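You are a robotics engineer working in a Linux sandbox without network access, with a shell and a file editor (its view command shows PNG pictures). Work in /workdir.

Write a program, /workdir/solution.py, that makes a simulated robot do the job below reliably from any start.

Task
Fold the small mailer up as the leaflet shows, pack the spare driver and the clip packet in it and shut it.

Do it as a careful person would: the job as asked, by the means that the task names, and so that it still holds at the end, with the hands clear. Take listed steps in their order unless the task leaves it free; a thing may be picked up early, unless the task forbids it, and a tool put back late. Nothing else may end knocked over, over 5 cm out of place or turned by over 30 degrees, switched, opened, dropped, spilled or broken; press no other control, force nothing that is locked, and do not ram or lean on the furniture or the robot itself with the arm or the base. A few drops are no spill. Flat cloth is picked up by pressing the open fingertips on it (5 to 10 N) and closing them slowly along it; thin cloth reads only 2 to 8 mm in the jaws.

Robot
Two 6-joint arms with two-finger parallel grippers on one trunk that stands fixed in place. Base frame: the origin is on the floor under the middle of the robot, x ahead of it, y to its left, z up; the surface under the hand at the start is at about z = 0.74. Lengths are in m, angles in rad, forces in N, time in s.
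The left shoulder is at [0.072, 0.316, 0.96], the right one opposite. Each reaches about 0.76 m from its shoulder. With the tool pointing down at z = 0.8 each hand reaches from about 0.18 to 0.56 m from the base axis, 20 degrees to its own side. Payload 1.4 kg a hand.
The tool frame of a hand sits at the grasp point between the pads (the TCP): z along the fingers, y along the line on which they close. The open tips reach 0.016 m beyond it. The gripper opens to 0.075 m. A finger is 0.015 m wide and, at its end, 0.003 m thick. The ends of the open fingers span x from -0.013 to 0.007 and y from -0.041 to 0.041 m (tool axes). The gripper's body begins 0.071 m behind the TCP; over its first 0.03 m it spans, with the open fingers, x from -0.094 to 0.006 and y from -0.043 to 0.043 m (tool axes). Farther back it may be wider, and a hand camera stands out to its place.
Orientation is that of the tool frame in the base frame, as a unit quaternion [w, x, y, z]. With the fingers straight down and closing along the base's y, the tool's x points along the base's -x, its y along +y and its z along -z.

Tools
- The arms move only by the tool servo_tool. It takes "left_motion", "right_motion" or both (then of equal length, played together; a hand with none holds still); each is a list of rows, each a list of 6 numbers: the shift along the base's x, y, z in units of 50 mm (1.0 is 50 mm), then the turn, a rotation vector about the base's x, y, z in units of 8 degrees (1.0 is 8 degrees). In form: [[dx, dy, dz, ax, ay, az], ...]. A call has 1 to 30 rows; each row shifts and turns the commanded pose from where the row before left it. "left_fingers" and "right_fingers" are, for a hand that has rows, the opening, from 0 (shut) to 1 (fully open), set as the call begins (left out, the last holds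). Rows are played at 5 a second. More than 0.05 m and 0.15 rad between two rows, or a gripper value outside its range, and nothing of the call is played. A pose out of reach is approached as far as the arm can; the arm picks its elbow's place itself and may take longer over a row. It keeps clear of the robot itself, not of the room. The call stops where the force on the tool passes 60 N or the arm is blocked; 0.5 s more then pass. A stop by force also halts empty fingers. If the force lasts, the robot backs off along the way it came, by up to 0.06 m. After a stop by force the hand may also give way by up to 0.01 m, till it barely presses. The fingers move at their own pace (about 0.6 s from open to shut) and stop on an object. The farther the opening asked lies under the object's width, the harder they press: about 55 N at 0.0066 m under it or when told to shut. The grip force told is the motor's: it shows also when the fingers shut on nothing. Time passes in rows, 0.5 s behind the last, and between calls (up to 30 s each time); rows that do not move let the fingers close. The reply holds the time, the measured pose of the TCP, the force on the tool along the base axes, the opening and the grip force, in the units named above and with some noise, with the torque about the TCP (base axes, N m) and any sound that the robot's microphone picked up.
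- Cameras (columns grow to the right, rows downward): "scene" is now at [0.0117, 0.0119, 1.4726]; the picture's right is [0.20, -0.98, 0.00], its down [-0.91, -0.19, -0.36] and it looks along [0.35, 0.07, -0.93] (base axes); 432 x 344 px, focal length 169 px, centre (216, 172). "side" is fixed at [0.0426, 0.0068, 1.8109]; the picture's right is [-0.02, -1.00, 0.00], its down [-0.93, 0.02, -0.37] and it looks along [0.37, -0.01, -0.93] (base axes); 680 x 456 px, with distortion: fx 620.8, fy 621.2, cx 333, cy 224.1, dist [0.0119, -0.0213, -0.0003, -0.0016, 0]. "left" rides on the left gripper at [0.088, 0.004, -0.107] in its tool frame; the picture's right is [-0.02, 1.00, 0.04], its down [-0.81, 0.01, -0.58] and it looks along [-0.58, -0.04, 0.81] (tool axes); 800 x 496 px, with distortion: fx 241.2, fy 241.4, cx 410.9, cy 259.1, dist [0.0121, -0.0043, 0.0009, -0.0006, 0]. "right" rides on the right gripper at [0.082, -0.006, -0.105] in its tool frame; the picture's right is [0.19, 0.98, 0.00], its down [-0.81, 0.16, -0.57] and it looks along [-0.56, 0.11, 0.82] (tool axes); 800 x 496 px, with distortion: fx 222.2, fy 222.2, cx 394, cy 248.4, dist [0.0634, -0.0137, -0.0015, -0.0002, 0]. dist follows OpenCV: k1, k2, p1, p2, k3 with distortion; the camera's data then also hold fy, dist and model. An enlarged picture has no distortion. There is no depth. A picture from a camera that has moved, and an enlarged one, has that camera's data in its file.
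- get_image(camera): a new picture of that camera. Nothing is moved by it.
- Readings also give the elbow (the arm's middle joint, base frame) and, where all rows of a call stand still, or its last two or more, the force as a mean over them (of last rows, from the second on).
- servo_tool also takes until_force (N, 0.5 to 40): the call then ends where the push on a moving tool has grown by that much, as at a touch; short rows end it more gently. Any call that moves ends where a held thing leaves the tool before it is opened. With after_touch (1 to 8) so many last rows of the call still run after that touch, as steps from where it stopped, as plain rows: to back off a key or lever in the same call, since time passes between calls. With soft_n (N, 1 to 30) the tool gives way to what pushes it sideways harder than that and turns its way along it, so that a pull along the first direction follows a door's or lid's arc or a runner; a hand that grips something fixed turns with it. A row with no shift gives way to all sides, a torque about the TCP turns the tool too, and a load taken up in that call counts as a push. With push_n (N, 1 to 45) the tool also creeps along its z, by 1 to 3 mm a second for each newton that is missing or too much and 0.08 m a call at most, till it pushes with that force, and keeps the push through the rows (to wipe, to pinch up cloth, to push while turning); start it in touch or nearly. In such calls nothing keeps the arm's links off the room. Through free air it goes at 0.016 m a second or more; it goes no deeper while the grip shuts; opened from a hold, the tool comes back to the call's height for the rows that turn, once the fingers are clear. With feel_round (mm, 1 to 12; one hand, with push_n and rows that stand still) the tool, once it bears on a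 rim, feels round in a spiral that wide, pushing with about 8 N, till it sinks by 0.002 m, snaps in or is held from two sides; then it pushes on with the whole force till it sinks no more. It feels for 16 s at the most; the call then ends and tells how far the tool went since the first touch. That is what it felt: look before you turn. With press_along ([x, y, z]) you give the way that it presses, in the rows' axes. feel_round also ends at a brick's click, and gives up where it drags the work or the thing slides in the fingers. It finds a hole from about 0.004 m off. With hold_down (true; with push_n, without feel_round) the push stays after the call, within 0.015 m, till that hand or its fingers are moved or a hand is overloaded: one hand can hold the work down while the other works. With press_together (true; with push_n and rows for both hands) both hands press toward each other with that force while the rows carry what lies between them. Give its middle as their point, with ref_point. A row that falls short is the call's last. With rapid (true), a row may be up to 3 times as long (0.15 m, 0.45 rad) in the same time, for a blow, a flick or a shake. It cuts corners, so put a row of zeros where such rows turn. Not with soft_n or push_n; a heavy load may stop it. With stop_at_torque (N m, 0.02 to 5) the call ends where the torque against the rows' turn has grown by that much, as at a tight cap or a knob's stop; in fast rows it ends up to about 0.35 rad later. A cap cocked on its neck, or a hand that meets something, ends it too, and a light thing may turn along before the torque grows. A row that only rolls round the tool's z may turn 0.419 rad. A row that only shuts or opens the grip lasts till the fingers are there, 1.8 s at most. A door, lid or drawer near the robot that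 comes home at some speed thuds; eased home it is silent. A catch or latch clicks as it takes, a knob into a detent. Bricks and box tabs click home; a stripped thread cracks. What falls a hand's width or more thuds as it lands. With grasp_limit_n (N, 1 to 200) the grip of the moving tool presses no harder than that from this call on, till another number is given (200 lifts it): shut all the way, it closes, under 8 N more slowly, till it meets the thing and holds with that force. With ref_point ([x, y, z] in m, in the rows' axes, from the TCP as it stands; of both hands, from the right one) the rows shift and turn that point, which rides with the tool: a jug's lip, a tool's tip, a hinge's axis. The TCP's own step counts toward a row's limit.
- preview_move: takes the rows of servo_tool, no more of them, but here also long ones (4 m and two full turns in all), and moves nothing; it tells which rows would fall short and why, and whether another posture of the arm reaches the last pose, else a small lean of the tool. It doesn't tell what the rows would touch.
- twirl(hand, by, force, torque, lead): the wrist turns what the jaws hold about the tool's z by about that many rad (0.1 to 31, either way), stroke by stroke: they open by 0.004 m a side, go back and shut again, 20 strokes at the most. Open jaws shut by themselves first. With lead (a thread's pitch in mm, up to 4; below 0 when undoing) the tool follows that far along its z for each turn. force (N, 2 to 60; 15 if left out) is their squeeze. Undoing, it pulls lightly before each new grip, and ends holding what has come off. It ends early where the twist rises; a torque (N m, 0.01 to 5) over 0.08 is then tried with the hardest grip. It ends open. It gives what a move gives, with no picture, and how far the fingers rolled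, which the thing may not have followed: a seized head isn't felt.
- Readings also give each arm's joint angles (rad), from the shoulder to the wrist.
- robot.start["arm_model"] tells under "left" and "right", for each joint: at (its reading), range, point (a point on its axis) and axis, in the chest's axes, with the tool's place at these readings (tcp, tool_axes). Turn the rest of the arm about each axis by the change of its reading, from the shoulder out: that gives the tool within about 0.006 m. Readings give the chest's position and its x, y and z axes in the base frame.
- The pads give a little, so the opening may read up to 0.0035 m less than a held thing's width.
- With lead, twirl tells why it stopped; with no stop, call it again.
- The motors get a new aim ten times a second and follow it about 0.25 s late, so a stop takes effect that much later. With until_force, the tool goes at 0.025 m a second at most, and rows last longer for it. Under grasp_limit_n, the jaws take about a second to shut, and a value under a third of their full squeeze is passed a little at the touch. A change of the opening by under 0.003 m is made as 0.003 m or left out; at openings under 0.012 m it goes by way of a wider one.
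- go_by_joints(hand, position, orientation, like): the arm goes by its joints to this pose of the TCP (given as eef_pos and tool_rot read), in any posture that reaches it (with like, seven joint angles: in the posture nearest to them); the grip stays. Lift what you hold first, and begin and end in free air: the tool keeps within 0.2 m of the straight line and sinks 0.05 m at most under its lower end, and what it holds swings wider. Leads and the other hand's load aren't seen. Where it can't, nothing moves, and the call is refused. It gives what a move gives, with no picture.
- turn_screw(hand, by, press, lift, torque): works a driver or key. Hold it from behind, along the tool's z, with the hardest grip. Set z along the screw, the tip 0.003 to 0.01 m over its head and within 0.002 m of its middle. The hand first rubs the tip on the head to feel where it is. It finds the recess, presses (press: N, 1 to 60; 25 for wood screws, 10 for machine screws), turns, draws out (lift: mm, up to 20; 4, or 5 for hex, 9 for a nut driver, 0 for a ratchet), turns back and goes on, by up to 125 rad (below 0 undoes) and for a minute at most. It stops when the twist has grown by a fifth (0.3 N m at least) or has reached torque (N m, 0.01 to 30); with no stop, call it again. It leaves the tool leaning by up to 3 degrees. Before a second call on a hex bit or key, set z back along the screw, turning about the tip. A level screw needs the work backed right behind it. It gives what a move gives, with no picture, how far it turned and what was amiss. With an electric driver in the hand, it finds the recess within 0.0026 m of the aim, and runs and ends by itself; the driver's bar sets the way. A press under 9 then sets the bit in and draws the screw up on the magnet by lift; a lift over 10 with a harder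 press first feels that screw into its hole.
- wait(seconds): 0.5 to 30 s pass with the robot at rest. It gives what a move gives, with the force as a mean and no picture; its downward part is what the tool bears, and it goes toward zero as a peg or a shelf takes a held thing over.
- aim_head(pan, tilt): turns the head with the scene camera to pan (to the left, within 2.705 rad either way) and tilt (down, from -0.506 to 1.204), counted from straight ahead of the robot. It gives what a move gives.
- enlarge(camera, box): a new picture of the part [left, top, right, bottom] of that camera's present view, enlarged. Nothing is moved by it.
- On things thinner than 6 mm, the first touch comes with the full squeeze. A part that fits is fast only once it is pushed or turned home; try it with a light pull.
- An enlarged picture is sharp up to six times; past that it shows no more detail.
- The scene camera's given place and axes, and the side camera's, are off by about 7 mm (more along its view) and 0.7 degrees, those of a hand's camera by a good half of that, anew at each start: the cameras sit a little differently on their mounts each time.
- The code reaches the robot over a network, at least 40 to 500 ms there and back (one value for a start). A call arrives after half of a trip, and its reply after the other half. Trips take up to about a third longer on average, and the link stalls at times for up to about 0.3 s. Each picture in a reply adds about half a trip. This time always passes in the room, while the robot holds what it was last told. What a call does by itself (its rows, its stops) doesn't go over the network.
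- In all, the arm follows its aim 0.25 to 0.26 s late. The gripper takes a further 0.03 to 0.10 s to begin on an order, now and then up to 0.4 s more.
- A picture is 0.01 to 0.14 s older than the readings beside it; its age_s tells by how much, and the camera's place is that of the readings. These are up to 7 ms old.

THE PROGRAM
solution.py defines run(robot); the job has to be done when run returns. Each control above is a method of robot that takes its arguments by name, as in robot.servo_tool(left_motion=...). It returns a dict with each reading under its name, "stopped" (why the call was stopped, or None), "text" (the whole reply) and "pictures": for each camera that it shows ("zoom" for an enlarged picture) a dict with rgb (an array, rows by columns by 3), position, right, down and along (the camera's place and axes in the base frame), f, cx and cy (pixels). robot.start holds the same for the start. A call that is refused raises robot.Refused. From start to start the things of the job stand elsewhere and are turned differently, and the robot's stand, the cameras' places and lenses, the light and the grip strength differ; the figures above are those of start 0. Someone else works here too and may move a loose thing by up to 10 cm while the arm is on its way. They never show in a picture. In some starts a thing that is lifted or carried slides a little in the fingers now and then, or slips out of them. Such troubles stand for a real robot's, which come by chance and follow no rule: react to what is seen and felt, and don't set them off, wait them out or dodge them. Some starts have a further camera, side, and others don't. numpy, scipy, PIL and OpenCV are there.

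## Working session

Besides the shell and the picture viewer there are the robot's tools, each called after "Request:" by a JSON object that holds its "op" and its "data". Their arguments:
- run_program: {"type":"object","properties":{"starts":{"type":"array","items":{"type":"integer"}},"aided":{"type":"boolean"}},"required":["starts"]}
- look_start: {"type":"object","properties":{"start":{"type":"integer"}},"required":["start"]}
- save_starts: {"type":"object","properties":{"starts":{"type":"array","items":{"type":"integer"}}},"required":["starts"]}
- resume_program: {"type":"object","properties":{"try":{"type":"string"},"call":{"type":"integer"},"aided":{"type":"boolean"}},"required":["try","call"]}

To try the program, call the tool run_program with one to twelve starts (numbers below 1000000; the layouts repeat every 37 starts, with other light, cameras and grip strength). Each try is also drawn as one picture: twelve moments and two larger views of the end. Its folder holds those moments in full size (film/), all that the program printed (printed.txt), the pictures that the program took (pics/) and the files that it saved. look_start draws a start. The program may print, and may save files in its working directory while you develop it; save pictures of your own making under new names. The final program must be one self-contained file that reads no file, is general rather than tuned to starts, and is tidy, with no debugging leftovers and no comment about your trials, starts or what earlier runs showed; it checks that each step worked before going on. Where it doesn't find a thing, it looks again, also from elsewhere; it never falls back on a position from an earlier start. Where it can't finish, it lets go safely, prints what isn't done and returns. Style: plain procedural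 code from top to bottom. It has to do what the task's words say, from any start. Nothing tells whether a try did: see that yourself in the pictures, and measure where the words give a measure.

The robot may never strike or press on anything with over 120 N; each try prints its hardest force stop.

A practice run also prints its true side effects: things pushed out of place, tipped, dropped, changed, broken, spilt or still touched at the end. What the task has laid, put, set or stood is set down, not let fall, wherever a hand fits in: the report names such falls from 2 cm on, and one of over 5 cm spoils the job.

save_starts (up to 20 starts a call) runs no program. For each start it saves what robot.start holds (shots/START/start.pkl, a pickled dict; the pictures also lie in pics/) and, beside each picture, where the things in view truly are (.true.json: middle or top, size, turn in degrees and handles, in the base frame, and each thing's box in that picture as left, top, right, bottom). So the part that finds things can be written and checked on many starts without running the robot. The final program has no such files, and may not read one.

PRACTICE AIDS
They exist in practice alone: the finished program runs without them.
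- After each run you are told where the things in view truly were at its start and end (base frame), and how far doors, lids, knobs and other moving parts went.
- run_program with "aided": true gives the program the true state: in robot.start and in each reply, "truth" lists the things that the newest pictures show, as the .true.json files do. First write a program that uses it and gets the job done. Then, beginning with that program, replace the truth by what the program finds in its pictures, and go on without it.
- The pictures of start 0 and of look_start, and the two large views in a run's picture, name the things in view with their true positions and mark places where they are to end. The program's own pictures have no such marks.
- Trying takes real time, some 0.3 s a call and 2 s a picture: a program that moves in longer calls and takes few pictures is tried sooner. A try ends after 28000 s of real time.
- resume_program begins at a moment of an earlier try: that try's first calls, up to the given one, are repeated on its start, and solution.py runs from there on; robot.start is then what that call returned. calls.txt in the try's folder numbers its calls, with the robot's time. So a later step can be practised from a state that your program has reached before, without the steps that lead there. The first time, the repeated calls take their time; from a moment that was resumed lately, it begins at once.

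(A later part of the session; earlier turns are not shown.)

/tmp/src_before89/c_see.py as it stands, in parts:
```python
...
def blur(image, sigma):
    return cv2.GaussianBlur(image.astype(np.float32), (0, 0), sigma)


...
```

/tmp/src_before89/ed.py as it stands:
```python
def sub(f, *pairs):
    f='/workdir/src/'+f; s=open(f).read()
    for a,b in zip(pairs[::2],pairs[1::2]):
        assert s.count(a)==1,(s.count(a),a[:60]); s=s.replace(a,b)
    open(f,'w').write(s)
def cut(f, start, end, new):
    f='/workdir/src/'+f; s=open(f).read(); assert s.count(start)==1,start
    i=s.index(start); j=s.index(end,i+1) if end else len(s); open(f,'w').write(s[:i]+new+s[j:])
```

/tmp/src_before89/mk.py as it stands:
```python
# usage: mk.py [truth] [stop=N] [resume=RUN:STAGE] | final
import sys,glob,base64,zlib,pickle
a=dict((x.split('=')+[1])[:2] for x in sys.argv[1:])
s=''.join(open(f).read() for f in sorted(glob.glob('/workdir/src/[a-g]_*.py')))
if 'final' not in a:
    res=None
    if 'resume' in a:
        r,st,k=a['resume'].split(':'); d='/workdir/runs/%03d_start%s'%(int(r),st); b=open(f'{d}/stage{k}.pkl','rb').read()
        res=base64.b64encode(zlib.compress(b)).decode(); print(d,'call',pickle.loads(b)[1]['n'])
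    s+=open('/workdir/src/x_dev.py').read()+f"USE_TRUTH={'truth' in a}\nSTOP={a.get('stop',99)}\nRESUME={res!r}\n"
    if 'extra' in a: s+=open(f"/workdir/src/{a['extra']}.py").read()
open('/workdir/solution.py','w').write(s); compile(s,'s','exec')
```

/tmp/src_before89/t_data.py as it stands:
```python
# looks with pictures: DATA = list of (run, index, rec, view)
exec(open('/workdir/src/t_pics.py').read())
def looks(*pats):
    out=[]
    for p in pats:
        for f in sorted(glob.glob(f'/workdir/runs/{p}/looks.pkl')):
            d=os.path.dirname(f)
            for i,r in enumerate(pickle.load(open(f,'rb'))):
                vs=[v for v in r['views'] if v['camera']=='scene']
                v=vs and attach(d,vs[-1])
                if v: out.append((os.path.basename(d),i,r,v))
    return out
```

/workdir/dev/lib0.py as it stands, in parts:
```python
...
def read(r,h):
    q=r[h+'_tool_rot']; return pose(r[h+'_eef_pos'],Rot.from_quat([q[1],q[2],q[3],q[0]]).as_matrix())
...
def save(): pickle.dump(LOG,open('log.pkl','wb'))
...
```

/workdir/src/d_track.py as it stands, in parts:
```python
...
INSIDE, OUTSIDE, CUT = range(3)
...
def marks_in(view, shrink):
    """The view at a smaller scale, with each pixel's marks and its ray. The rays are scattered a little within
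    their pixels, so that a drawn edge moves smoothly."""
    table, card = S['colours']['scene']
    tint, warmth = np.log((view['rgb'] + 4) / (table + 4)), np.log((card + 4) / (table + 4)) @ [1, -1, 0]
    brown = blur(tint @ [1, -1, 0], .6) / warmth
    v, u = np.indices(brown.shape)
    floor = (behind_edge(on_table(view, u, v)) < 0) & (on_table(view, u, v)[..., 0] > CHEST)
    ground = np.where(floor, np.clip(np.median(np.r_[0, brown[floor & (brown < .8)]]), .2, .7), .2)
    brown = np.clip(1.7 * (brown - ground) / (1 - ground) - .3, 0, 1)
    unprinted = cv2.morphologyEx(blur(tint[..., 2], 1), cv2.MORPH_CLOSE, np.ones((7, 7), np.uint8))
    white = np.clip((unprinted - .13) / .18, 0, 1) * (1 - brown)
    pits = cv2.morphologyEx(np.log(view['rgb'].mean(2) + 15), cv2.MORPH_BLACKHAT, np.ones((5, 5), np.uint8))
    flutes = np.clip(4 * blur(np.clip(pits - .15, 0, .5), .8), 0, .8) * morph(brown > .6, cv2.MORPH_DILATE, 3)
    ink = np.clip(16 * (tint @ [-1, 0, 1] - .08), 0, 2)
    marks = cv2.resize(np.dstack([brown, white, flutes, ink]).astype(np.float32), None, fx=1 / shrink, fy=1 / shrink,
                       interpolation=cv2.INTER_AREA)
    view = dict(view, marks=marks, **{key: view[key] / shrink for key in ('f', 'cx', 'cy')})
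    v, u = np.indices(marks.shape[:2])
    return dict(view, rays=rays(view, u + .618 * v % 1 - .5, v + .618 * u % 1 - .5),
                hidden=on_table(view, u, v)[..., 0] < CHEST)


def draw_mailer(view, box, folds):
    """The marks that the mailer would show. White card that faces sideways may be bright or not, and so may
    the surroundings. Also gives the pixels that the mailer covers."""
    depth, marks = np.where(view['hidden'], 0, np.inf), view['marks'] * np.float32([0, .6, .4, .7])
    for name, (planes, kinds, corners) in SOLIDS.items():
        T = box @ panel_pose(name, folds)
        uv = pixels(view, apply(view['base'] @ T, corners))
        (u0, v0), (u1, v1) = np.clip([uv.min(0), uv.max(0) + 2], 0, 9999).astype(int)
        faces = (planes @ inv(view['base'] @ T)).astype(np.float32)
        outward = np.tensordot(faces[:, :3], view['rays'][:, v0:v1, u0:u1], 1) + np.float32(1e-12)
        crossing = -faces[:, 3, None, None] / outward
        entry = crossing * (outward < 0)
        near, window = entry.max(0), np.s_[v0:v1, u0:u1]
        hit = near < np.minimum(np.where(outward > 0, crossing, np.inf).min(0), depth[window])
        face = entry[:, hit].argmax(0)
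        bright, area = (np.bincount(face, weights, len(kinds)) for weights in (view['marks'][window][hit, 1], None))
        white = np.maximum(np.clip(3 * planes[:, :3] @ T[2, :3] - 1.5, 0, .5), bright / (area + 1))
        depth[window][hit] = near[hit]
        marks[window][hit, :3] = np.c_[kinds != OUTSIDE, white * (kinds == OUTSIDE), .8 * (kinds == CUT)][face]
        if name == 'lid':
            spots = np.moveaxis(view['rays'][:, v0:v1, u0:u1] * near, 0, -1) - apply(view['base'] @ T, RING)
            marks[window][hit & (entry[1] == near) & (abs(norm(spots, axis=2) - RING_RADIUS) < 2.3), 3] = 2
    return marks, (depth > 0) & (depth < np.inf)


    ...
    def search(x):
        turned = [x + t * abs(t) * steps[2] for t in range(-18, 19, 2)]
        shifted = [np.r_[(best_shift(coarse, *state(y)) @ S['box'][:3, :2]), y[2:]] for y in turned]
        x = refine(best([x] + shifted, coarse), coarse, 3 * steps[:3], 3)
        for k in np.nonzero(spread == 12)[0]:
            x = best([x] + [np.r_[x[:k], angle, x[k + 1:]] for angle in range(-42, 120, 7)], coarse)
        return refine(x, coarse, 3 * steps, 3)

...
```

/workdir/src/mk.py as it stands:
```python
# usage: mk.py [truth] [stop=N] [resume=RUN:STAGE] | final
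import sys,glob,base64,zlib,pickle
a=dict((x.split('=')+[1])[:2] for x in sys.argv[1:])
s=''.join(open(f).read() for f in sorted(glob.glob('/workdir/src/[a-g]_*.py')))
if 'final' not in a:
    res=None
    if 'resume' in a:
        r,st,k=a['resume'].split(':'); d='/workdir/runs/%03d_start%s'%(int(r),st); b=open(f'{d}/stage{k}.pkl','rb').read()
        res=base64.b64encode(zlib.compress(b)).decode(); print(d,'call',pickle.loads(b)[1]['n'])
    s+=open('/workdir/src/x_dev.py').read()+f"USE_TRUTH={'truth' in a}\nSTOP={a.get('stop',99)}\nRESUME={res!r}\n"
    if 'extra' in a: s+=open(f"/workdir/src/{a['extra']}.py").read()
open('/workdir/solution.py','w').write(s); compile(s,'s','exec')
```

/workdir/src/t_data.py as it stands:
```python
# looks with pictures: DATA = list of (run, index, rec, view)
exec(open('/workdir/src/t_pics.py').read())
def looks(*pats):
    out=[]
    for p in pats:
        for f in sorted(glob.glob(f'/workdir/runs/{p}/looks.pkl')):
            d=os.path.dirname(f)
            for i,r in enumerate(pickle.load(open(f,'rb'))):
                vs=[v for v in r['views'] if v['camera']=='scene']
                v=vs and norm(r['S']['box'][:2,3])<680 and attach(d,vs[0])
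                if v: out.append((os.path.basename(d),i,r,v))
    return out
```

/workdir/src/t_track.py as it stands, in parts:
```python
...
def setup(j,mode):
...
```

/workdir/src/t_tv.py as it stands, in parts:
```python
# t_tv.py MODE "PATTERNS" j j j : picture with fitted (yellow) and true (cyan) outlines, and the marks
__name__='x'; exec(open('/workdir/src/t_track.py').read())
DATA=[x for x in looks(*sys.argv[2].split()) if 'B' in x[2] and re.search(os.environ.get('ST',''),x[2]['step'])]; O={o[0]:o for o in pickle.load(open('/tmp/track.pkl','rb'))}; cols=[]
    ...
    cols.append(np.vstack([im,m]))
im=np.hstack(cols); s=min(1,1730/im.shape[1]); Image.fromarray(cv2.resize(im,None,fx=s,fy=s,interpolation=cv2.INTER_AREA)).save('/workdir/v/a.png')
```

```bash
cd /workdir; cp src/d_track.py /tmp/d_track_old.py; cat > /tmp/e.py <<'EOF'
exec(open('/workdir/src/ed.py').read())
sub('d_track.py',"""    ink = np.clip(16 * (tint @ [-1, 0, 1] - .08), 0, 2)
""","""    bluer, darker = (cv2.morphologyEx(blur(tint @ mix, .6), cv2.MORPH_TOPHAT, np.ones((13, 13), np.uint8))
                     for mix in ([-1, 0, 1], [-1, 0, 0]))
    ink = np.clip(12 * (np.minimum(bluer, darker) - .15), 0, 2)
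""","""        marks[window][hit, :3] = np.c_[kinds != OUTSIDE, white * (kinds == OUTSIDE), .8 * (kinds == CUT)][face]
""","""        marks[window][hit, :3] = np.c_[kinds != OUTSIDE, white * (kinds == OUTSIDE), .8 * (kinds == CUT)][face]
        marks[window][hit, 3] = .7 * view['marks'][window][hit, 3] * (kinds != OUTSIDE)[face]
""")
EOF
python3 /tmp/e.py; cat src/t_pics.py | head -5; python3 src/mk.py; cat > /tmp/c2.py <<'EOF'
__name__='x'; exec(open('/workdir/src/t_track.py').read())
DATA=[x for x in looks('08[7-9]*','09*') if 'B' in x[2] and re.search('tuck_in',x[2]['step'])]
seen=set(); T=[]
for j,d in enumerate(DATA):
    k=d[0].split('_')[1]
    if k in seen: continue
    seen.add(k); r,v,names=setup(j,'n'); m=marks_in(v,1)['marks']; m=(255*np.clip(m[...,:3]*[1,.5,1]+m[...,3:]*[.5,.5,.5],0,1)).astype(np.uint8)
    m=cv2.resize(m,(260,207),interpolation=cv2.INTER_AREA); cv2.putText(m,d[0],(2,12),0,.4,(255,255,0)); T.append(m)
while len(T)%6: T.append(0*T[0])
Image.fromarray(np.vstack([np.hstack(T[i:i+6]) for i in range(0,len(T),6)])).save('/workdir/v/a.png'); print(len(DATA),len(seen))
EOF
python3 /tmp/c2.py
```

```text
# helpers: attach pictures to recorded views
import glob,pickle,os,time,sys,json
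from PIL import Image
for f in sorted(glob.glob('/workdir/src/[a-g]_*.py')): exec(open(f).read())
np.set_printoptions(precision=1,suppress=True,linewidth=200)
59 28
```

View /workdir/v/a.png

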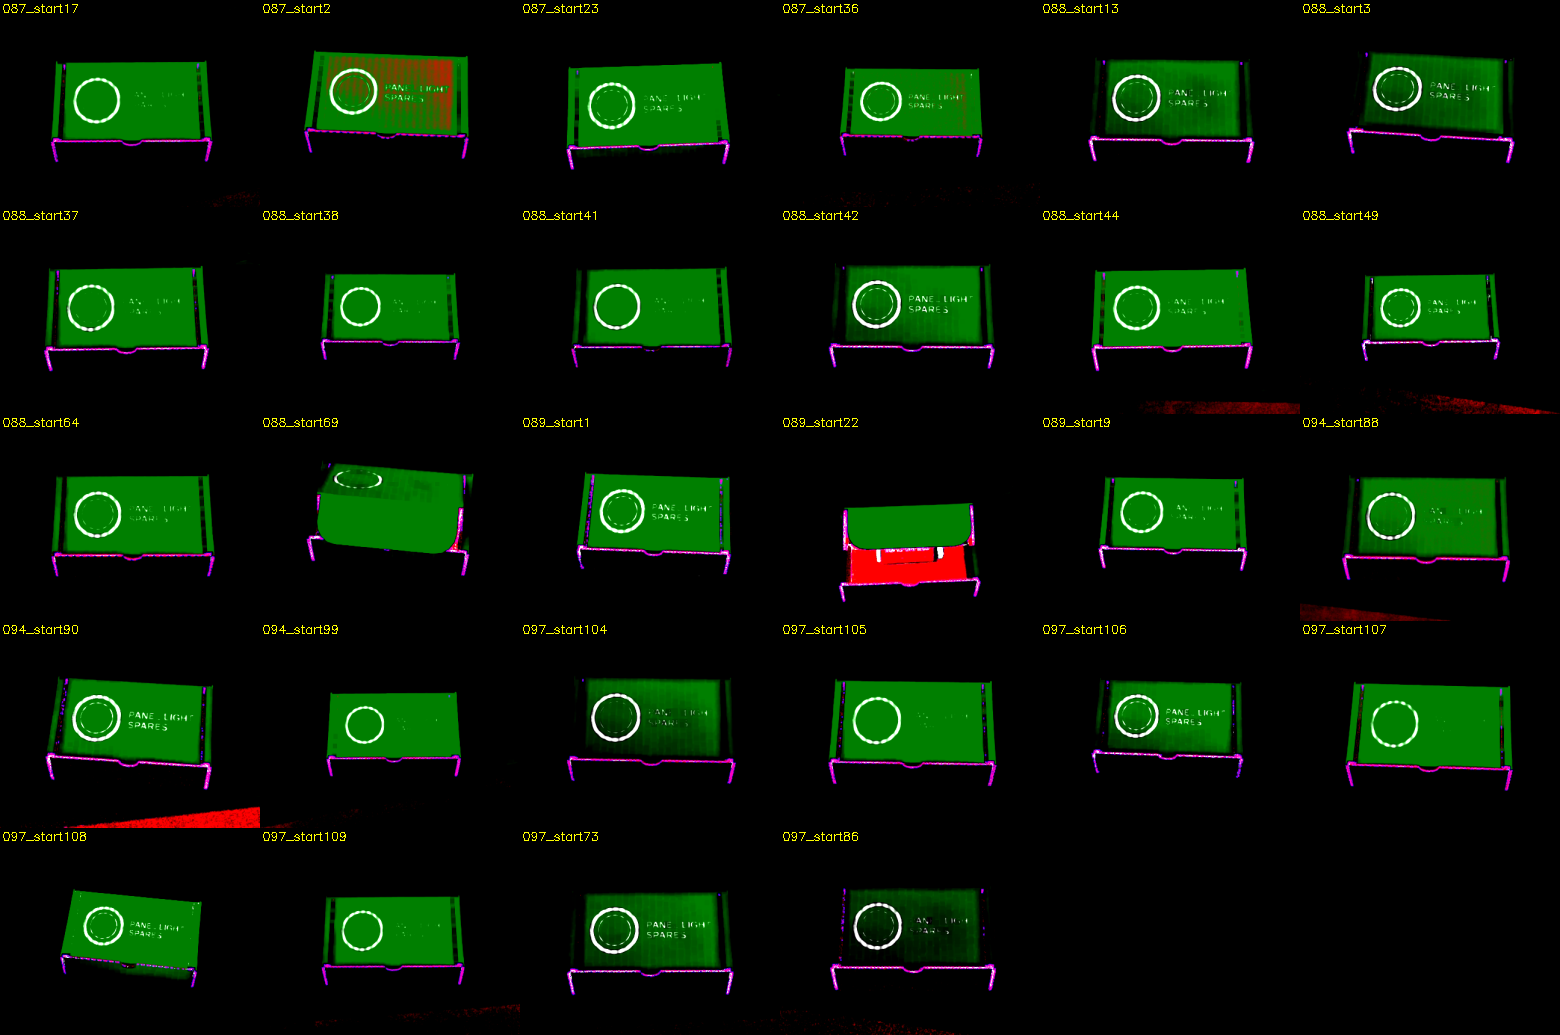

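```bash
cd /workdir; time ST='tuck_in|press_lid' python3 src/t_track.py n '08[7-9]*' '09*' | sed -E 's/[LR]wing=[0-9]+\/[0-9]+//g' | awk 'NF>8 || /lid|rms/' | cut -c1-150
```

```text
24 088_start69 tuck_in [ 0.8  0.3 -0. ] 0.03 tuck=61/55
38 092_start69 tuck_in [ 0.6 -0.4  0. ] 0.03 tuck=62/56
39 092_start69 tuck_in [ 0.7 -0.5  0. ] 0.03 tuck=61/55
45 094_start3 tuck_in [ 0.2 -0.1 -0. ] 0.01  
53 097_start108 tuck_in [ 0.  -0.6  0. ] 0.03 tuck=81/88
56 097_start86 tuck_in [ -85.1  -15.6 -157.8] 0.02 lid=26/91 tuck=122/88
60 rms [0.4 0.6 0.1] mis [1.3 3.4 5.6 6.2] t 5.3
real	2m46.172s
user	5m21.806s
sys	0m1.233s
```

```bash
cd /workdir; cat > /tmp/e.py <<'EOF'
exec(open('/workdir/src/ed.py').read())
sub('d_track.py',"np.float32([0, .6, .4, .7])","np.float32([0, .6, .4, 0])",
"""        face = entry[:, hit].argmax(0)
        bright, area = (np.bincount(face, weights, len(kinds)) for weights in (view['marks'][window][hit, 1], None))
        white = np.maximum(np.clip(3 * planes[:, :3] @ T[2, :3] - 1.5, 0, .5), bright / (area + 1))
        depth[window][hit] = near[hit]
        marks[window][hit, :3] = np.c_[kinds != OUTSIDE, white * (kinds == OUTSIDE), .8 * (kinds == CUT)][face]
        marks[window][hit, 3] = .7 * view['marks'][window][hit, 3] * (kinds != OUTSIDE)[face]
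""","""        face, seen = entry[:, hit].argmax(0), view['marks'][window][hit, 1]
        bright, area = (np.bincount(face, weights, len(kinds)) for weights in (seen, None))
        level = np.maximum(np.clip(3 * planes[:, :3] @ T[2, :3] - 1.5, 0, .5), bright / (area + 1))[face]
        white, kind = np.clip(seen, level - .2, level + .2), kinds[face]
        depth[window][hit] = near[hit]
        marks[window][hit] = np.c_[kind != OUTSIDE, white * (kind == OUTSIDE), .8 * (kind == CUT), 0 * seen]
""")
EOF
python3 /tmp/e.py; python3 src/mk.py;  time ST='tuck_in|press_lid' python3 src/t_track.py n '08[7-9]*' '09*' | sed -E 's/[LR]wing=[0-9]+\/[0-9]+//g' | awk 'NF>8 || /lid|rms/' | cut -c1-150; time ST='tuck_in|press_lid' python3 src/t_track.py d '08[7-9]*' '09*' | sed -E 's/[LR]wing=[0-9]+\/[0-9]+//g' | awk 'NF>8 || /lid|rms/' | cut -c1-150; ST='tuck_in|press_lid' python3 src/t_track.py f '08[7-9]*' '09*' | sed -E 's/[LR]wing=[0-9]+\/[0-9]+//g' | awk 'NF>8 || /lid|rms/' | cut -c1-150
```

```text
23 088_start69 tuck_in [0.8 0.6 0. ] 0.02 tuck=62/55
24 088_start69 tuck_in [0.7 0.8 0. ] 0.02 tuck=65/55
45 094_start3 tuck_in [ 0.1 -0.3 -0. ] 0.01 
60 rms [0.5 0.7 0.2] mis [1.1 2.  3.3 4.6] t 4.8
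12 088_start41 tuck_in [-0.5  0.9  1. ] 0.04 tuck=-66/88
24 088_start69 tuck_in [ 0.8  0.6 -0.1] 0.02 tuck=67/55
40 092_start69 tuck_in [-0.5  8.9  1. ] 0.03 lid=60/53 tuck=81/55 
60 rms [0.5 0.7 0.2] mis [1.1 1.9 3.4 8.3] t 5.0
23 rms [0.4 0.6 0.2] mis [1.1 1.3 3.4 4.3] t 5.3
real	2m31.864s
user	4m49.503s
sys	0m1.746s

real	2m36.074s
user	4m59.299s
sys	0m1.323s
```

```bash
cd /workdir; diff /tmp/d_track_old.py src/d_track.py; time TH=6 python3 src/t_track.py n '097_start86' '097_start104' '097_start106' '097_start108' '097_start73' '094_start3' | cut -c1-150
```

```text
55c55,57
<     ink = np.clip(16 * (tint @ [-1, 0, 1] - .08), 0, 2)
---
>     bluer, darker = (cv2.morphologyEx(blur(tint @ mix, .6), cv2.MORPH_TOPHAT, np.ones((13, 13), np.uint8))
>                      for mix in ([-1, 0, 1], [-1, 0, 0]))
>     ink = np.clip(12 * (np.minimum(bluer, darker) - .15), 0, 2)
67c69
<     depth, marks = np.where(view['hidden'], 0, np.inf), view['marks'] * np.float32([0, .6, .4, .7])
---
>     depth, marks = np.where(view['hidden'], 0, np.inf), view['marks'] * np.float32([0, .6, .4, 0])
78,80c80,83
<         face = entry[:, hit].argmax(0)
<         bright, area = (np.bincount(face, weights, len(kinds)) for weights in (view['marks'][window][hit, 1], None))
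<         white = np.maximum(np.clip(3 * planes[:, :3] @ T[2, :3] - 1.5, 0, .5), bright / (area + 1))
---
>         face, seen = entry[:, hit].argmax(0), view['marks'][window][hit, 1]
>         bright, area = (np.bincount(face, weights, len(kinds)) for weights in (seen, None))
>         level = np.maximum(np.clip(3 * planes[:, :3] @ T[2, :3] - 1.5, 0, .5), bright / (area + 1))[face]
>         white, kind = np.clip(seen, level - .2, level + .2), kinds[face]
82c85
<         marks[window][hit, :3] = np.c_[kinds != OUTSIDE, white * (kinds == OUTSIDE), .8 * (kinds == CUT)][face]
---
>         marks[window][hit] = np.c_[kind != OUTSIDE, white * (kind == OUTSIDE), .8 * (kind == CUT), 0 * seen]
13 097_start86 roll_side [-0.2 -0.5 -0. ] 0.01 back=91/85
29 097_start104 fold_back_wall [-0.9  0.2  0.1] 0.03 Rbe=3/-35
30 097_start104 start_front_wall [-1.3  0.4  0.2] 0.02 front=19/14
55 097_start106 start_front_wall [0.6 0.2 0.1] 0.01 front=7/10
76 097_start106 tuck_in [ 0.2 -0.2  0.1] 0.01 Rwing=90/103
81 097_start108 fold_front_wall [0.2 0.4 0.2] 0.03 back=83/80
87 097_start108 fold_ears [0.2 0.9 0.1] 0.01 back=70/67
130 094_start3 fold_back_wall [-0.3  0.7  0.2] 0.02 Rbe=-29/-9
150 094_start3 square_wing [ 0.1  0.5 -0. ] 0.07 Rwing=97/103
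151 094_start3 tuck_in [ 0.1 -0.3 -0. ] 0.01 Rwing=89/103
152 rms [0.4 0.6 0.1] mis [ 1.   1.3  5.6 10. ] t 3.4
real	4m24.201s
user	8m38.868s
sys	0m0.795s
```

```bash
cd /workdir; python3 src/mk.py final; wc solution.py; grep -n -i -E "truth|open\(|pickle|print\(|debug|TODO" solution.py; python3 -c "import ast;ast.parse(open('solution.py').read())"; python3 -m pyflakes solution.py 2>&1 | head; cp solution.py /tmp/final_a.py; head -30 solution.py
```

```text
 1899 11840 85390 solution.py
503:def footprint(box):
522:        inside = footprint(box)[:120, :120].astype(np.float32)
597:    points, inside = map_points(), footprint(box)
1079:        needed |= np.any([footprint(pose(t * shift) @ S['box']) for t in np.linspace(0, 1, 12)], 0)
1899:        print(f'The mailer is not {left_to_do}: {trouble}.')
python3.13: No module named pyflakes
"""Fold the small mailer, pack the spare driver and the clip packet in it, and shut it.

Lengths are in mm and forces in N. Angles are in degrees, joint angles in rad.
The mailer's frame lies in the middle of its floor, with y toward the lid and z up.
Each fold is written for one side; with S['flip'] set it is mirrored and the hands swap roles.
"""
from itertools import product

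import cv2
import numpy as np
from numpy.linalg import inv, norm
from scipy.ndimage import map_coordinates
from scipy.optimize import least_squares
from scipy.spatial.transform import Rotation

S = {}  # what is known at present: readings, calibration, the mailer's pose and its folds


# ---------------------------------------------------------------- geometry

def sin(a):
    return np.sin(np.radians(a))


def cos(a):
    return np.cos(np.radians(a))


def bearing(v):
    return np.degrees(np.arctan2(v[1], v[0]))
```

Request:
{"op": "run_program", "data": {"starts": [200,201,202,203,204,205,206,207,208,209,210,211]}}

```text
start 200: the program ran to its end; ended at 1341 s after 606 calls; force stops 0; side effects: none; picture: runs/098_start200/film.png
truly, at the start (base frame, m): small mailer middle [0.492, -0.145, 0.745], turned -14.0 degrees; spare driver middle [0.545, 0.166, 0.752], turned -102.0 degrees; small mailer inside top [0.493, -0.141, 0.747], turned -14.0 degrees; clip packet middle [0.325, -0.495, 0.752], turned -72.0 degrees; small mailer left front ear middle [0.369, -0.197, 0.745], turned to -0.0 degrees (shut 90.0, open 0.0); small mailer front wall middle [0.473, -0.223, 0.745], turned to 0.0 degrees (shut 90.0, open 0.0); small mailer left outer wall middle [0.378, -0.117, 0.745], turned to -0.0 degrees (shut 90.0, open 0.0); small mailer right front ear middle [0.577, -0.247, 0.745], turned to -0.0 degrees (shut 90.0, open 0.0); small mailer left wall top middle [0.346, -0.11, 0.745], turned to -0.0 degrees (shut 90.0, open 0.0); small mailer left inner wall middle [0.316, -0.102, 0.745], turned to -0.0 degrees (shut 90.0, open 0.0); small mailer right outer wall middle [0.606, -0.173, 0.745], turned to -0.0 degrees (shut 90.0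, open 0.0); small mailer left back ear middle [0.406, -0.043, 0.745], turned to 0.0 degrees (shut 90.0, open 0.0); small mailer back wall middle [0.511, -0.067, 0.745], turned to -0.0 degrees (shut 90.0, open 0.0); small mailer right wall top middle [0.637, -0.181, 0.745], turned to -0.0 degrees (shut 90.0, open 0.0); small mailer right inner wall middle [0.668, -0.188, 0.745], turned to -0.0 degrees (shut 90.0, open 0.0); small mailer right back ear middle [0.615, -0.094, 0.745], turned to 0.0 degrees (shut 90.0, open 0.0)
truly, at the end (base frame, m): small mailer middle [0.414, 0.005, 0.745], turned -91.0 degrees; spare driver middle [0.426, 0.002, 0.755], turned 89.0 degrees; small mailer inside top [0.418, 0.005, 0.747], turned -91.0 degrees; clip packet middle [0.425, 0.005, 0.771], turned 90.0 degrees; small mailer left wall top middle [0.416, 0.091, 0.804], turned to 84.8 degrees (shut 90.0, open 0.0); small mailer right wall top middle [0.413, -0.08, 0.804], turned to 86.6 degrees (shut 90.0, open 0.0); small mailer left front ear middle [0.386, 0.091, 0.773], turned to 89.4 degrees (shut 90.0, open 0.0); small mailer left outer wall middle [0.416, 0.094, 0.775], turned to 89.5 degrees (shut 90.0, open 0.0); small mailer right front ear middle [0.384, -0.079, 0.773], turned to 89.4 degrees (shut 90.0, open 0.0); small mailer right outer wall middle [0.413, -0.083, 0.775], turned to 89.5 degrees (shut 90.0, open 0.0); small mailer left inner wall middle [0.416, 0.087, 0.776], turned to 94.4 degrees (shut 90.0, open 0.0); small mailer left lid wing middle [0.416, 0.083, 0.78], turned to 89.0 degrees (shut 90.0, open 0.0); small mailer right inner wall middle [0.413, -0.076, 0.776], turned to 92.6 degrees (shut 90.0, open 0.0); small mailer right lid wing middle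 [0.414, -0.072, 0.78], turned to 89.1 degrees (shut 90.0, open 0.0); small mailer left back ear middle [0.444, 0.09, 0.772], turned to 89.5 degrees (shut 90.0, open 0.0); small mailer right back ear middle [0.442, -0.08, 0.772], turned to 89.5 degrees (shut 90.0, open 0.0)
truly, parts that move: small mailer left front ear turns from 90 (shut) to 0 (open) degrees: -0 at the start, -54.9 to 156.4 on the way, 89.4 at the end; small mailer front wall turns from 90 (shut) to 0 (open) degrees: 0 at the start, 0 to 153.8 on the way, 89.2 at the end; small mailer left outer wall turns from 90 (shut) to 0 (open) degrees: -0 at the start, -0.1 to 90.4 on the way, 89.5 at the end; small mailer right front ear turns from 90 (shut) to 0 (open) degrees: -0 at the start, -51.2 to 153.6 on the way, 89.4 at the end; small mailer left wall top turns from 90 (shut) to 0 (open) degrees: -0 at the start, -0 to 99 on the way, 84.8 at the end; small mailer left inner wall turns from 90 (shut) to 0 (open) degrees: -0 at the start, -0.1 to 111.1 on the way, 94.4 at the end; small mailer right outer wall turns from 90 (shut) to 0 (open) degrees: -0 at the start, -0.1 to 90.5 on the way, 89.5 at the end; small mailer left back ear turns from 90 (shut) to 0 (open) degrees: 0 at the start, -39.9 to 154.4 on the way, 89.5 at the end

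start 201: the program ran to its end; ended at 1485 s after 614 calls; force stops 0; side effects: none; picture: runs/098_start201/film.png
truly, at the start (base frame, m): small mailer middle [0.461, 0.066, 0.735], turned -69.0 degrees; spare driver middle [0.463, -0.136, 0.742], turned -58.0 degrees; small mailer inside top [0.464, 0.067, 0.736], turned -69.0 degrees; clip packet middle [0.419, 0.393, 0.741], turned 6.0 degrees; small mailer left front ear middle [0.349, 0.139, 0.735], turned to -0.0 degrees (shut 90.0, open 0.0); small mailer left wall top middle [0.408, 0.206, 0.735], turned to -0.0 degrees (shut 90.0, open 0.0); small mailer left inner wall middle [0.397, 0.236, 0.735], turned to -0.0 degrees (shut 90.0, open 0.0); small mailer left outer wall middle [0.419, 0.176, 0.735], turned to -0.0 degrees (shut 90.0, open 0.0); small mailer left back ear middle [0.497, 0.194, 0.735], turned to 0.0 degrees (shut 90.0, open 0.0); small mailer front wall middle [0.386, 0.038, 0.735], turned to 0.0 degrees (shut 90.0, open 0.0); small mailer back wall middle [0.536, 0.095, 0.735], turned to -0.0 degrees (shut 90.0, open 0.0); small mailer left lid wing middle [0.576, 0.214, 0.735], turned to 0.0 degrees (shut 90.0, open 0.0); small mailer right front ear middle [0.425, -0.062, 0.735], turned to -0.0 degrees (shut 90.0, open 0.0); small mailer lid middle [0.61, 0.122, 0.735], turned to -0.0 degrees (shut 90.0, open 0.0); small mailer right outer wall middle [0.502, -0.044, 0.735], turned to -0.0 degrees (shut 90.0, open 0.0); small mailer right back ear middle [0.573, -0.007, 0.735], turned to 0.0 degrees (shut 90.0, open 0.0)
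truly, at the end (base frame, m): small mailer middle [0.439, 0.003, 0.735], turned -89.0 degrees; spare driver middle [0.458, 0.007, 0.745], turned -88.0 degrees; small mailer inside top [0.443, 0.003, 0.736], turned -89.0 degrees; clip packet middle [0.454, 0.0, 0.762], turned -90.0 degrees; small mailer right wall top middle [0.441, -0.082, 0.793], turned to 90.3 degrees (shut 90.0, open 0.0); small mailer left wall top middle [0.438, 0.088, 0.793], turned to 85.2 degrees (shut 90.0, open 0.0); small mailer right front ear middle [0.411, -0.082, 0.763], turned to 89.4 degrees (shut 90.0, open 0.0); small mailer right outer wall middle [0.441, -0.085, 0.764], turned to 89.5 degrees (shut 90.0, open 0.0); small mailer left front ear middle [0.408, 0.088, 0.763], turned to 89.4 degrees (shut 90.0, open 0.0); small mailer left outer wall middle [0.438, 0.092, 0.764], turned to 89.5 degrees (shut 90.0, open 0.0); small mailer right inner wall middle [0.441, -0.078, 0.765], turned to 89.0 degrees (shut 90.0, open 0.0); small mailer right lid wing middle [0.442, -0.073, 0.769], turned to 90.7 degrees (shut 90.0, open 0.0); small mailer left inner wall middle [0.438, 0.085, 0.765], turned to 94.0 degrees (shut 90.0, open 0.0); small mailer left lid wing middle [0.439, 0.081, 0.769], turned to 89.0 degrees (shut 90.0, open 0.0); small mailer right back ear middle [0.469, -0.081, 0.762], turned to 89.5 degrees (shut 90.0, open 0.0); small mailer left back ear middle [0.466, 0.089, 0.762], turned to 89.5 degrees (shut 90.0, open 0.0)
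truly, parts that move: small mailer left front ear turns from 90 (shut) to 0 (open) degrees: -0 at the start, -56.1 to 156.7 on the way, 89.4 at the end; small mailer left wall top turns from 90 (shut) to 0 (open) degrees: -0 at the start, -0 to 98.7 on the way, 85.2 at the end; small mailer left inner wall turns from 90 (shut) to 0 (open) degrees: -0 at the start, -0 to 113.2 on the way, 94 at the end; small mailer left outer wall turns from 90 (shut) to 0 (open) degrees: -0 at the start, -0.6 to 90.4 on the way, 89.5 at the end; small mailer left back ear turns from 90 (shut) to 0 (open) degrees: 0 at the start, -68 to 149.1 on the way, 89.5 at the end; small mailer front wall turns from 90 (shut) to 0 (open) degrees: 0 at the start, 0 to 154.1 on the way, 89.2 at the end; small mailer back wall turns from 90 (shut) to 0 (open) degrees: -0 at the start, -0 to 159.6 on the way, 91.2 at the end; small mailer left lid wing turns from 90 (shut) to 0 (open) degrees: 0 at the start, -5.1 to 172 on the way, 89 at the end

start 202: the program ran to its end; ended at 1517 s after 636 calls; force stops 0; side effects: none; picture: runs/098_start202/film.png
truly, at the start (base frame, m): small mailer middle [0.412, 0.213, 0.741], turned -150.0 degrees; spare driver middle [0.349, 0.432, 0.749], turned -123.0 degrees; small mailer inside top [0.414, 0.21, 0.743], turned -150.0 degrees; clip packet middle [0.568, -0.057, 0.747], turned 170.0 degrees; small mailer front wall middle [0.371, 0.282, 0.741], turned to 0.0 degrees (shut 90.0, open 0.0); small mailer left front ear middle [0.464, 0.336, 0.741], turned to -0.0 degrees (shut 90.0, open 0.0); small mailer right front ear middle [0.279, 0.227, 0.741], turned to -0.0 degrees (shut 90.0, open 0.0); small mailer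 left outer wall middle [0.513, 0.273, 0.741], turned to -0.0 degrees (shut 90.0, open 0.0); small mailer right outer wall middle [0.31, 0.154, 0.741], turned to -0.0 degrees (shut 90.0, open 0.0); small mailer left wall top middle [0.541, 0.289, 0.741], turned to -0.0 degrees (shut 90.0, open 0.0); small mailer right wall top middle [0.282, 0.137, 0.741], turned to -0.0 degrees (shut 90.0, open 0.0); small mailer back wall middle [0.452, 0.144, 0.741], turned to -0.0 degrees (shut 90.0, open 0.0); small mailer left inner wall middle [0.568, 0.305, 0.741], turned to -0.0 degrees (shut 90.0, open 0.0); small mailer right inner wall middle [0.255, 0.121, 0.741], turned to -0.0 degrees (shut 90.0, open 0.0); small mailer left back ear middle [0.544, 0.199, 0.741], turned to 0.0 degrees (shut 90.0, open 0.0); small mailer right back ear middle [0.359, 0.091, 0.741], turned to 0.0 degrees (shut 90.0, open 0.0)
truly, at the end (base frame, m): small mailer middle [0.417, 0.008, 0.741], turned -92.0 degrees; spare driver middle [0.435, 0.001, 0.752], turned 87.0 degrees; small mailer inside top [0.421, 0.008, 0.743], turned -92.0 degrees; clip packet middle [0.434, 0.007, 0.769], turned -92.0 degrees; small mailer left wall top middle [0.42, 0.093, 0.8], turned to 82.0 degrees (shut 90.0, open 0.0); small mailer right wall top middle [0.414, -0.078, 0.8], turned to 84.6 degrees (shut 90.0, open 0.0); small mailer left front ear middle [0.39, 0.094, 0.769], turned to 89.4 degrees (shut 90.0, open 0.0); small mailer left outer wall middle [0.42, 0.096, 0.771], turned to 89.6 degrees (shut 90.0, open 0.0); small mailer right front ear middle [0.385, -0.077, 0.769], turned to 89.4 degrees (shut 90.0, open 0.0); small mailer right outer wall middle [0.414, -0.081, 0.771], turned to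 89.5 degrees (shut 90.0, open 0.0); small mailer left inner wall middle [0.42, 0.089, 0.772], turned to 97.2 degrees (shut 90.0, open 0.0); small mailer left lid wing middle [0.42, 0.085, 0.776], turned to 89.0 degrees (shut 90.0, open 0.0); small mailer right inner wall middle [0.414, -0.074, 0.772], turned to 94.6 degrees (shut 90.0, open 0.0); small mailer right lid wing middle [0.416, -0.067, 0.776], turned to 95.2 degrees (shut 90.0, open 0.0); small mailer right back ear middle [0.443, -0.078, 0.769], turned to 89.5 degrees (shut 90.0, open 0.0); small mailer left back ear middle [0.448, 0.092, 0.769], turned to 89.5 degrees (shut 90.0, open 0.0)
truly, parts that move: small mailer front wall turns from 90 (shut) to 0 (open) degrees: 0 at the start, 0 to 154.3 on the way, 89.2 at the end; small mailer left front ear turns from 90 (shut) to 0 (open) degrees: -0 at the start, -50.3 to 150.6 on the way, 89.4 at the end; small mailer right front ear turns from 90 (shut) to 0 (open) degrees: -0 at the start, -56.6 to 149.6 on the way, 89.4 at the end; small mailer left outer wall turns from 90 (shut) to 0 (open) degrees: -0 at the start, -0.1 to 90.4 on the way, 89.6 at the end; small mailer right outer wall turns from 90 (shut) to 0 (open) degrees: -0 at the start, -0.2 to 90.4 on the way, 89.5 at the end; small mailer left wall top turns from 90 (shut) to 0 (open) degrees: -0 at the start, -0 to 98.8 on the way, 82 at the end; small mailer right wall top turns from 90 (shut) to 0 (open) degrees: -0 at the start, -0 to 96 on the way, 84.6 at the end; small mailer back wall turns from 90 (shut) to 0 (open) degrees: -0 at the start, -0 to 160.2 on the way, 91.3 at the end

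start 203: the program ran to its end; ended at 1230 s after 601 calls; force stops 0; side effects: none; picture: runs/098_start203/film.png
truly, at the start (base frame, m): small mailer middle [0.373, -0.157, 0.737], turned -128.0 degrees; spare driver middle [0.605, 0.11, 0.744], turned -27.0 degrees; small mailer inside top [0.376, -0.159, 0.739], turned -128.0 degrees; clip packet middle [0.411, -0.434, 0.744], turned -12.0 degrees; small mailer right outer wall middle [0.301, -0.25, 0.737], turned to -0.0 degrees (shut 90.0, open 0.0); small mailer right wall top middle [0.281, -0.276, 0.737], turned to -0.0 degrees (shut 90.0, open 0.0); small mailer right inner wall middle [0.262, -0.3, 0.737], turned to -0.0 degrees (shut 90.0, open 0.0); small mailer right back ear middle [0.37, -0.29, 0.737], turned to 0.0 degrees (shut 90.0, open 0.0); small mailer right front ear middle [0.245, -0.194, 0.737], turned to -0.0 degrees (shut 90.0, open 0.0); small mailer back wall middle [0.437, -0.206, 0.737], turned to -0.0 degrees (shut 90.0, open 0.0); small mailer front wall middle [0.309, -0.108, 0.737], turned to 0.0 degrees (shut 90.0, open 0.0); small mailer right lid wing middle [0.44, -0.332, 0.737], turned to 0.0 degrees (shut 90.0, open 0.0); small mailer lid middle [0.499, -0.254, 0.737], turned to -0.0 degrees (shut 90.0, open 0.0); small mailer left outer wall middle [0.445, -0.064, 0.737], turned to -0.0 degrees (shut 90.0, open 0.0); small mailer left back ear middle [0.501, -0.12, 0.737], turned to 0.0 degrees (shut 90.0, open 0.0); small mailer left front ear middle [0.376, -0.023, 0.737], turned to -0.0 degrees (shut 90.0, open 0.0)
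truly, at the end (base frame, m): small mailer middle [0.413, 0.004, 0.737], turned -90.0 degrees; spare driver middle [0.429, 0.002, 0.747], turned 89.0 degrees; small mailer inside top [0.417, 0.004, 0.739], turned -90.0 degrees; clip packet middle [0.428, 0.004, 0.764], turned 89.0 degrees; small mailer left wall top middle [0.413, 0.089, 0.796], turned to 80.2 degrees (shut 90.0, open 0.0); small mailer right wall top middle [0.412, -0.081, 0.796], turned to 82.5 degrees (shut 90.0, open 0.0); small mailer left front ear middle [0.384, 0.089, 0.765], turned to 89.4 degrees (shut 90.0, open 0.0); small mailer right front ear middle [0.383, -0.081, 0.765], turned to 89.4 degrees (shut 90.0, open 0.0); small mailer left outer wall middle [0.413, 0.092, 0.767], turned to 89.6 degrees (shut 90.0, open 0.0); small mailer right outer wall middle [0.412, -0.085, 0.767], turned to 89.6 degrees (shut 90.0, open 0.0); small mailer left inner wall middle [0.413, 0.085, 0.768], turned to 99.0 degrees (shut 90.0, open 0.0); small mailer right inner wall middle [0.412, -0.078, 0.768], turned to 96.7 degrees (shut 90.0, open 0.0); small mailer left lid wing middle [0.414, 0.081, 0.772], turned to 89.0 degrees (shut 90.0, open 0.0); small mailer right lid wing middle [0.413, -0.072, 0.772], turned to 93.8 degrees (shut 90.0, open 0.0); small mailer right back ear middle [0.441, -0.082, 0.764], turned to 89.5 degrees (shut 90.0, open 0.0); small mailer left back ear middle [0.442, 0.089, 0.764], turned to 89.5 degrees (shut 90.0, open 0.0)
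truly, parts that move: small mailer right outer wall turns from 90 (shut) to 0 (open) degrees: -0 at the start, -0.1 to 90.5 on the way, 89.6 at the end; small mailer right wall top turns from 90 (shut) to 0 (open) degrees: -0 at the start, -0 to 98.2 on the way, 82.5 at the end; small mailer right inner wall turns from 90 (shut) to 0 (open) degrees: -0 at the start, -0 to 112.8 on the way, 96.7 at the end; small mailer right back ear turns from 90 (shut) to 0 (open) degrees: 0 at the start, -71.3 to 152.1 on the way, 89.5 at the end; small mailer right front ear turns from 90 (shut) to 0 (open) degrees: -0 at the start, -58 to 154.3 on the way, 89.4 at the end; small mailer back wall turns from 90 (shut) to 0 (open) degrees: -0 at the start, -0 to 160.3 on the way, 91.2 at the end; small mailer front wall turns from 90 (shut) to 0 (open) degrees: 0 at the start, 0 to 154.7 on the way, 89.2 at the end; small mailer right lid wing turns from 90 (shut) to 0 (open) degrees: 0 at the start, -0.4 to 172 on the way, 93.8 at the end

start 204: the program ran to its end; ended at 1241 s after 613 calls; force stops 0; side effects: none; picture: runs/098_start204/film.png
truly, at the start (base frame, m): small mailer middle [0.495, -0.195, 0.733], turned 19.0 degrees; spare driver middle [0.36, 0.255, 0.741], turned -1.0 degrees; small mailer inside top [0.493, -0.191, 0.735], turned 19.0 degrees; clip packet middle [0.475, -0.425, 0.74], turned -102.0 degrees; small mailer left lid wing middle [0.35, -0.075, 0.733], turned to 0.0 degrees (shut 90.0, open 0.0); small mailer tuck flap middle [0.419, 0.027, 0.733], turned to -0.0 degrees (shut 90.0, open 0.0); small mailer lid middle [0.443, -0.044, 0.733], turned to -0.0 degrees (shut 90.0, open 0.0); small mailer left back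 ear middle [0.368, -0.155, 0.733], turned to 0.0 degrees (shut 90.0, open 0.0); small mailer back wall middle [0.469, -0.119, 0.733], turned to -0.0 degrees (shut 90.0, open 0.0); small mailer right lid wing middle [0.536, -0.012, 0.733], turned to 0.0 degrees (shut 90.0, open 0.0); small mailer left wall top middle [0.353, -0.243, 0.733], turned to -0.0 degrees (shut 90.0, open 0.0); small mailer left outer wall middle [0.383, -0.233, 0.733], turned to -0.0 degrees (shut 90.0, open 0.0); small mailer left inner wall middle [0.323, -0.253, 0.733], turned to -0.0 degrees (shut 90.0, open 0.0); small mailer left front ear middle [0.418, -0.304, 0.733], turned to -0.0 degrees (shut 90.0, open 0.0); small mailer right back ear middle [0.571, -0.086, 0.733], turned to 0.0 degrees (shut 90.0, open 0.0); small mailer right outer wall middle [0.606, -0.157, 0.733], turned to -0.0 degrees (shut 90.0, open 0.0)
truly, at the end (base frame, m): small mailer middle [0.412, 0.009, 0.733], turned -93.0 degrees; spare driver middle [0.425, 0.005, 0.744], turned 87.0 degrees; small mailer inside top [0.416, 0.009, 0.735], turned -93.0 degrees; clip packet middle [0.426, 0.01, 0.761], turned 88.0 degrees; small mailer left wall top middle [0.417, 0.094, 0.792], turned to 82.4 degrees (shut 90.0, open 0.0); small mailer right wall top middle [0.408, -0.076, 0.792], turned to 82.6 degrees (shut 90.0, open 0.0); small mailer left front ear middle [0.387, 0.096, 0.761], turned to 89.4 degrees (shut 90.0, open 0.0); small mailer left outer wall middle [0.417, 0.098, 0.763], turned to 89.6 degrees (shut 90.0, open 0.0); small mailer left inner wall middle [0.417, 0.091, 0.764], turned to 96.8 degrees (shut 90.0, open 0.0); small mailer right front ear middle [0.378, -0.074, 0.761], turned to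 89.4 degrees (shut 90.0, open 0.0); small mailer right outer wall middle [0.408, -0.079, 0.763], turned to 89.6 degrees (shut 90.0, open 0.0); small mailer left lid wing middle [0.417, 0.087, 0.768], turned to 89.0 degrees (shut 90.0, open 0.0); small mailer right inner wall middle [0.408, -0.072, 0.764], turned to 96.7 degrees (shut 90.0, open 0.0); small mailer right lid wing middle [0.409, -0.068, 0.768], turned to 89.8 degrees (shut 90.0, open 0.0); small mailer left back ear middle [0.445, 0.093, 0.761], turned to 89.5 degrees (shut 90.0, open 0.0); small mailer right back ear middle [0.436, -0.077, 0.761], turned to 89.5 degrees (shut 90.0, open 0.0)
truly, parts that move: small mailer left lid wing turns from 90 (shut) to 0 (open) degrees: 0 at the start, 0 to 172 on the way, 89 at the end; small mailer tuck flap turns from 90 (shut) to 0 (open) degrees: -0 at the start, -0 to 124.3 on the way, 88.2 at the end; small mailer lid turns from 90 (shut) to 0 (open) degrees: -0 at the start, -1.6 to 91.4 on the way, 91.4 at the end; small mailer left back ear turns from 90 (shut) to 0 (open) degrees: 0 at the start, -41 to 149.7 on the way, 89.5 at the end; small mailer back wall turns from 90 (shut) to 0 (open) degrees: -0 at the start, -0 to 152.3 on the way, 91.3 at the end; small mailer right lid wing turns from 90 (shut) to 0 (open) degrees: 0 at the start, -0.4 to 172 on the way, 89.8 at the end; small mailer left wall top turns from 90 (shut) to 0 (open) degrees: -0 at the start, -0 to 99.1 on the way, 82.4 at the end; small mailer left outer wall turns from 90 (shut) to 0 (open) degrees: -0 at the start, -0.1 to 90.4 on the way, 89.6 at the end

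start 205: the program ran to its end; ended at 1237 s after 589 calls; force stops 0; side effects: none; picture: runs/098_start205/film.png
truly, at the start (base frame, m): small mailer middle [0.418, 0.142, 0.75], turned 161.0 degrees; spare driver middle [0.455, 0.47, 0.757], turned 93.0 degrees; small mailer inside top [0.416, 0.138, 0.751], turned 161.0 degrees; clip packet middle [0.531, -0.124, 0.756], turned 68.0 degrees; small mailer tuck flap middle [0.341, -0.08, 0.75], turned to -0.0 degrees (shut 90.0, open 0.0); small mailer right front ear middle [0.342, 0.252, 0.75], turned to -0.0 degrees (shut 90.0, open 0.0); small mailer right inner wall middle [0.246, 0.202, 0.75], turned to -0.0 degrees (shut 90.0, open 0.0); small mailer left lid wing middle [0.458, -0.041, 0.75], turned to 0.0 degrees (shut 90.0, open 0.0); small mailer lid middle [0.365, -0.009, 0.75], turned to -0.0 degrees (shut 90.0, open 0.0); small mailer right wall top middle [0.276, 0.191, 0.75], turned to -0.0 degrees (shut 90.0, open 0.0)
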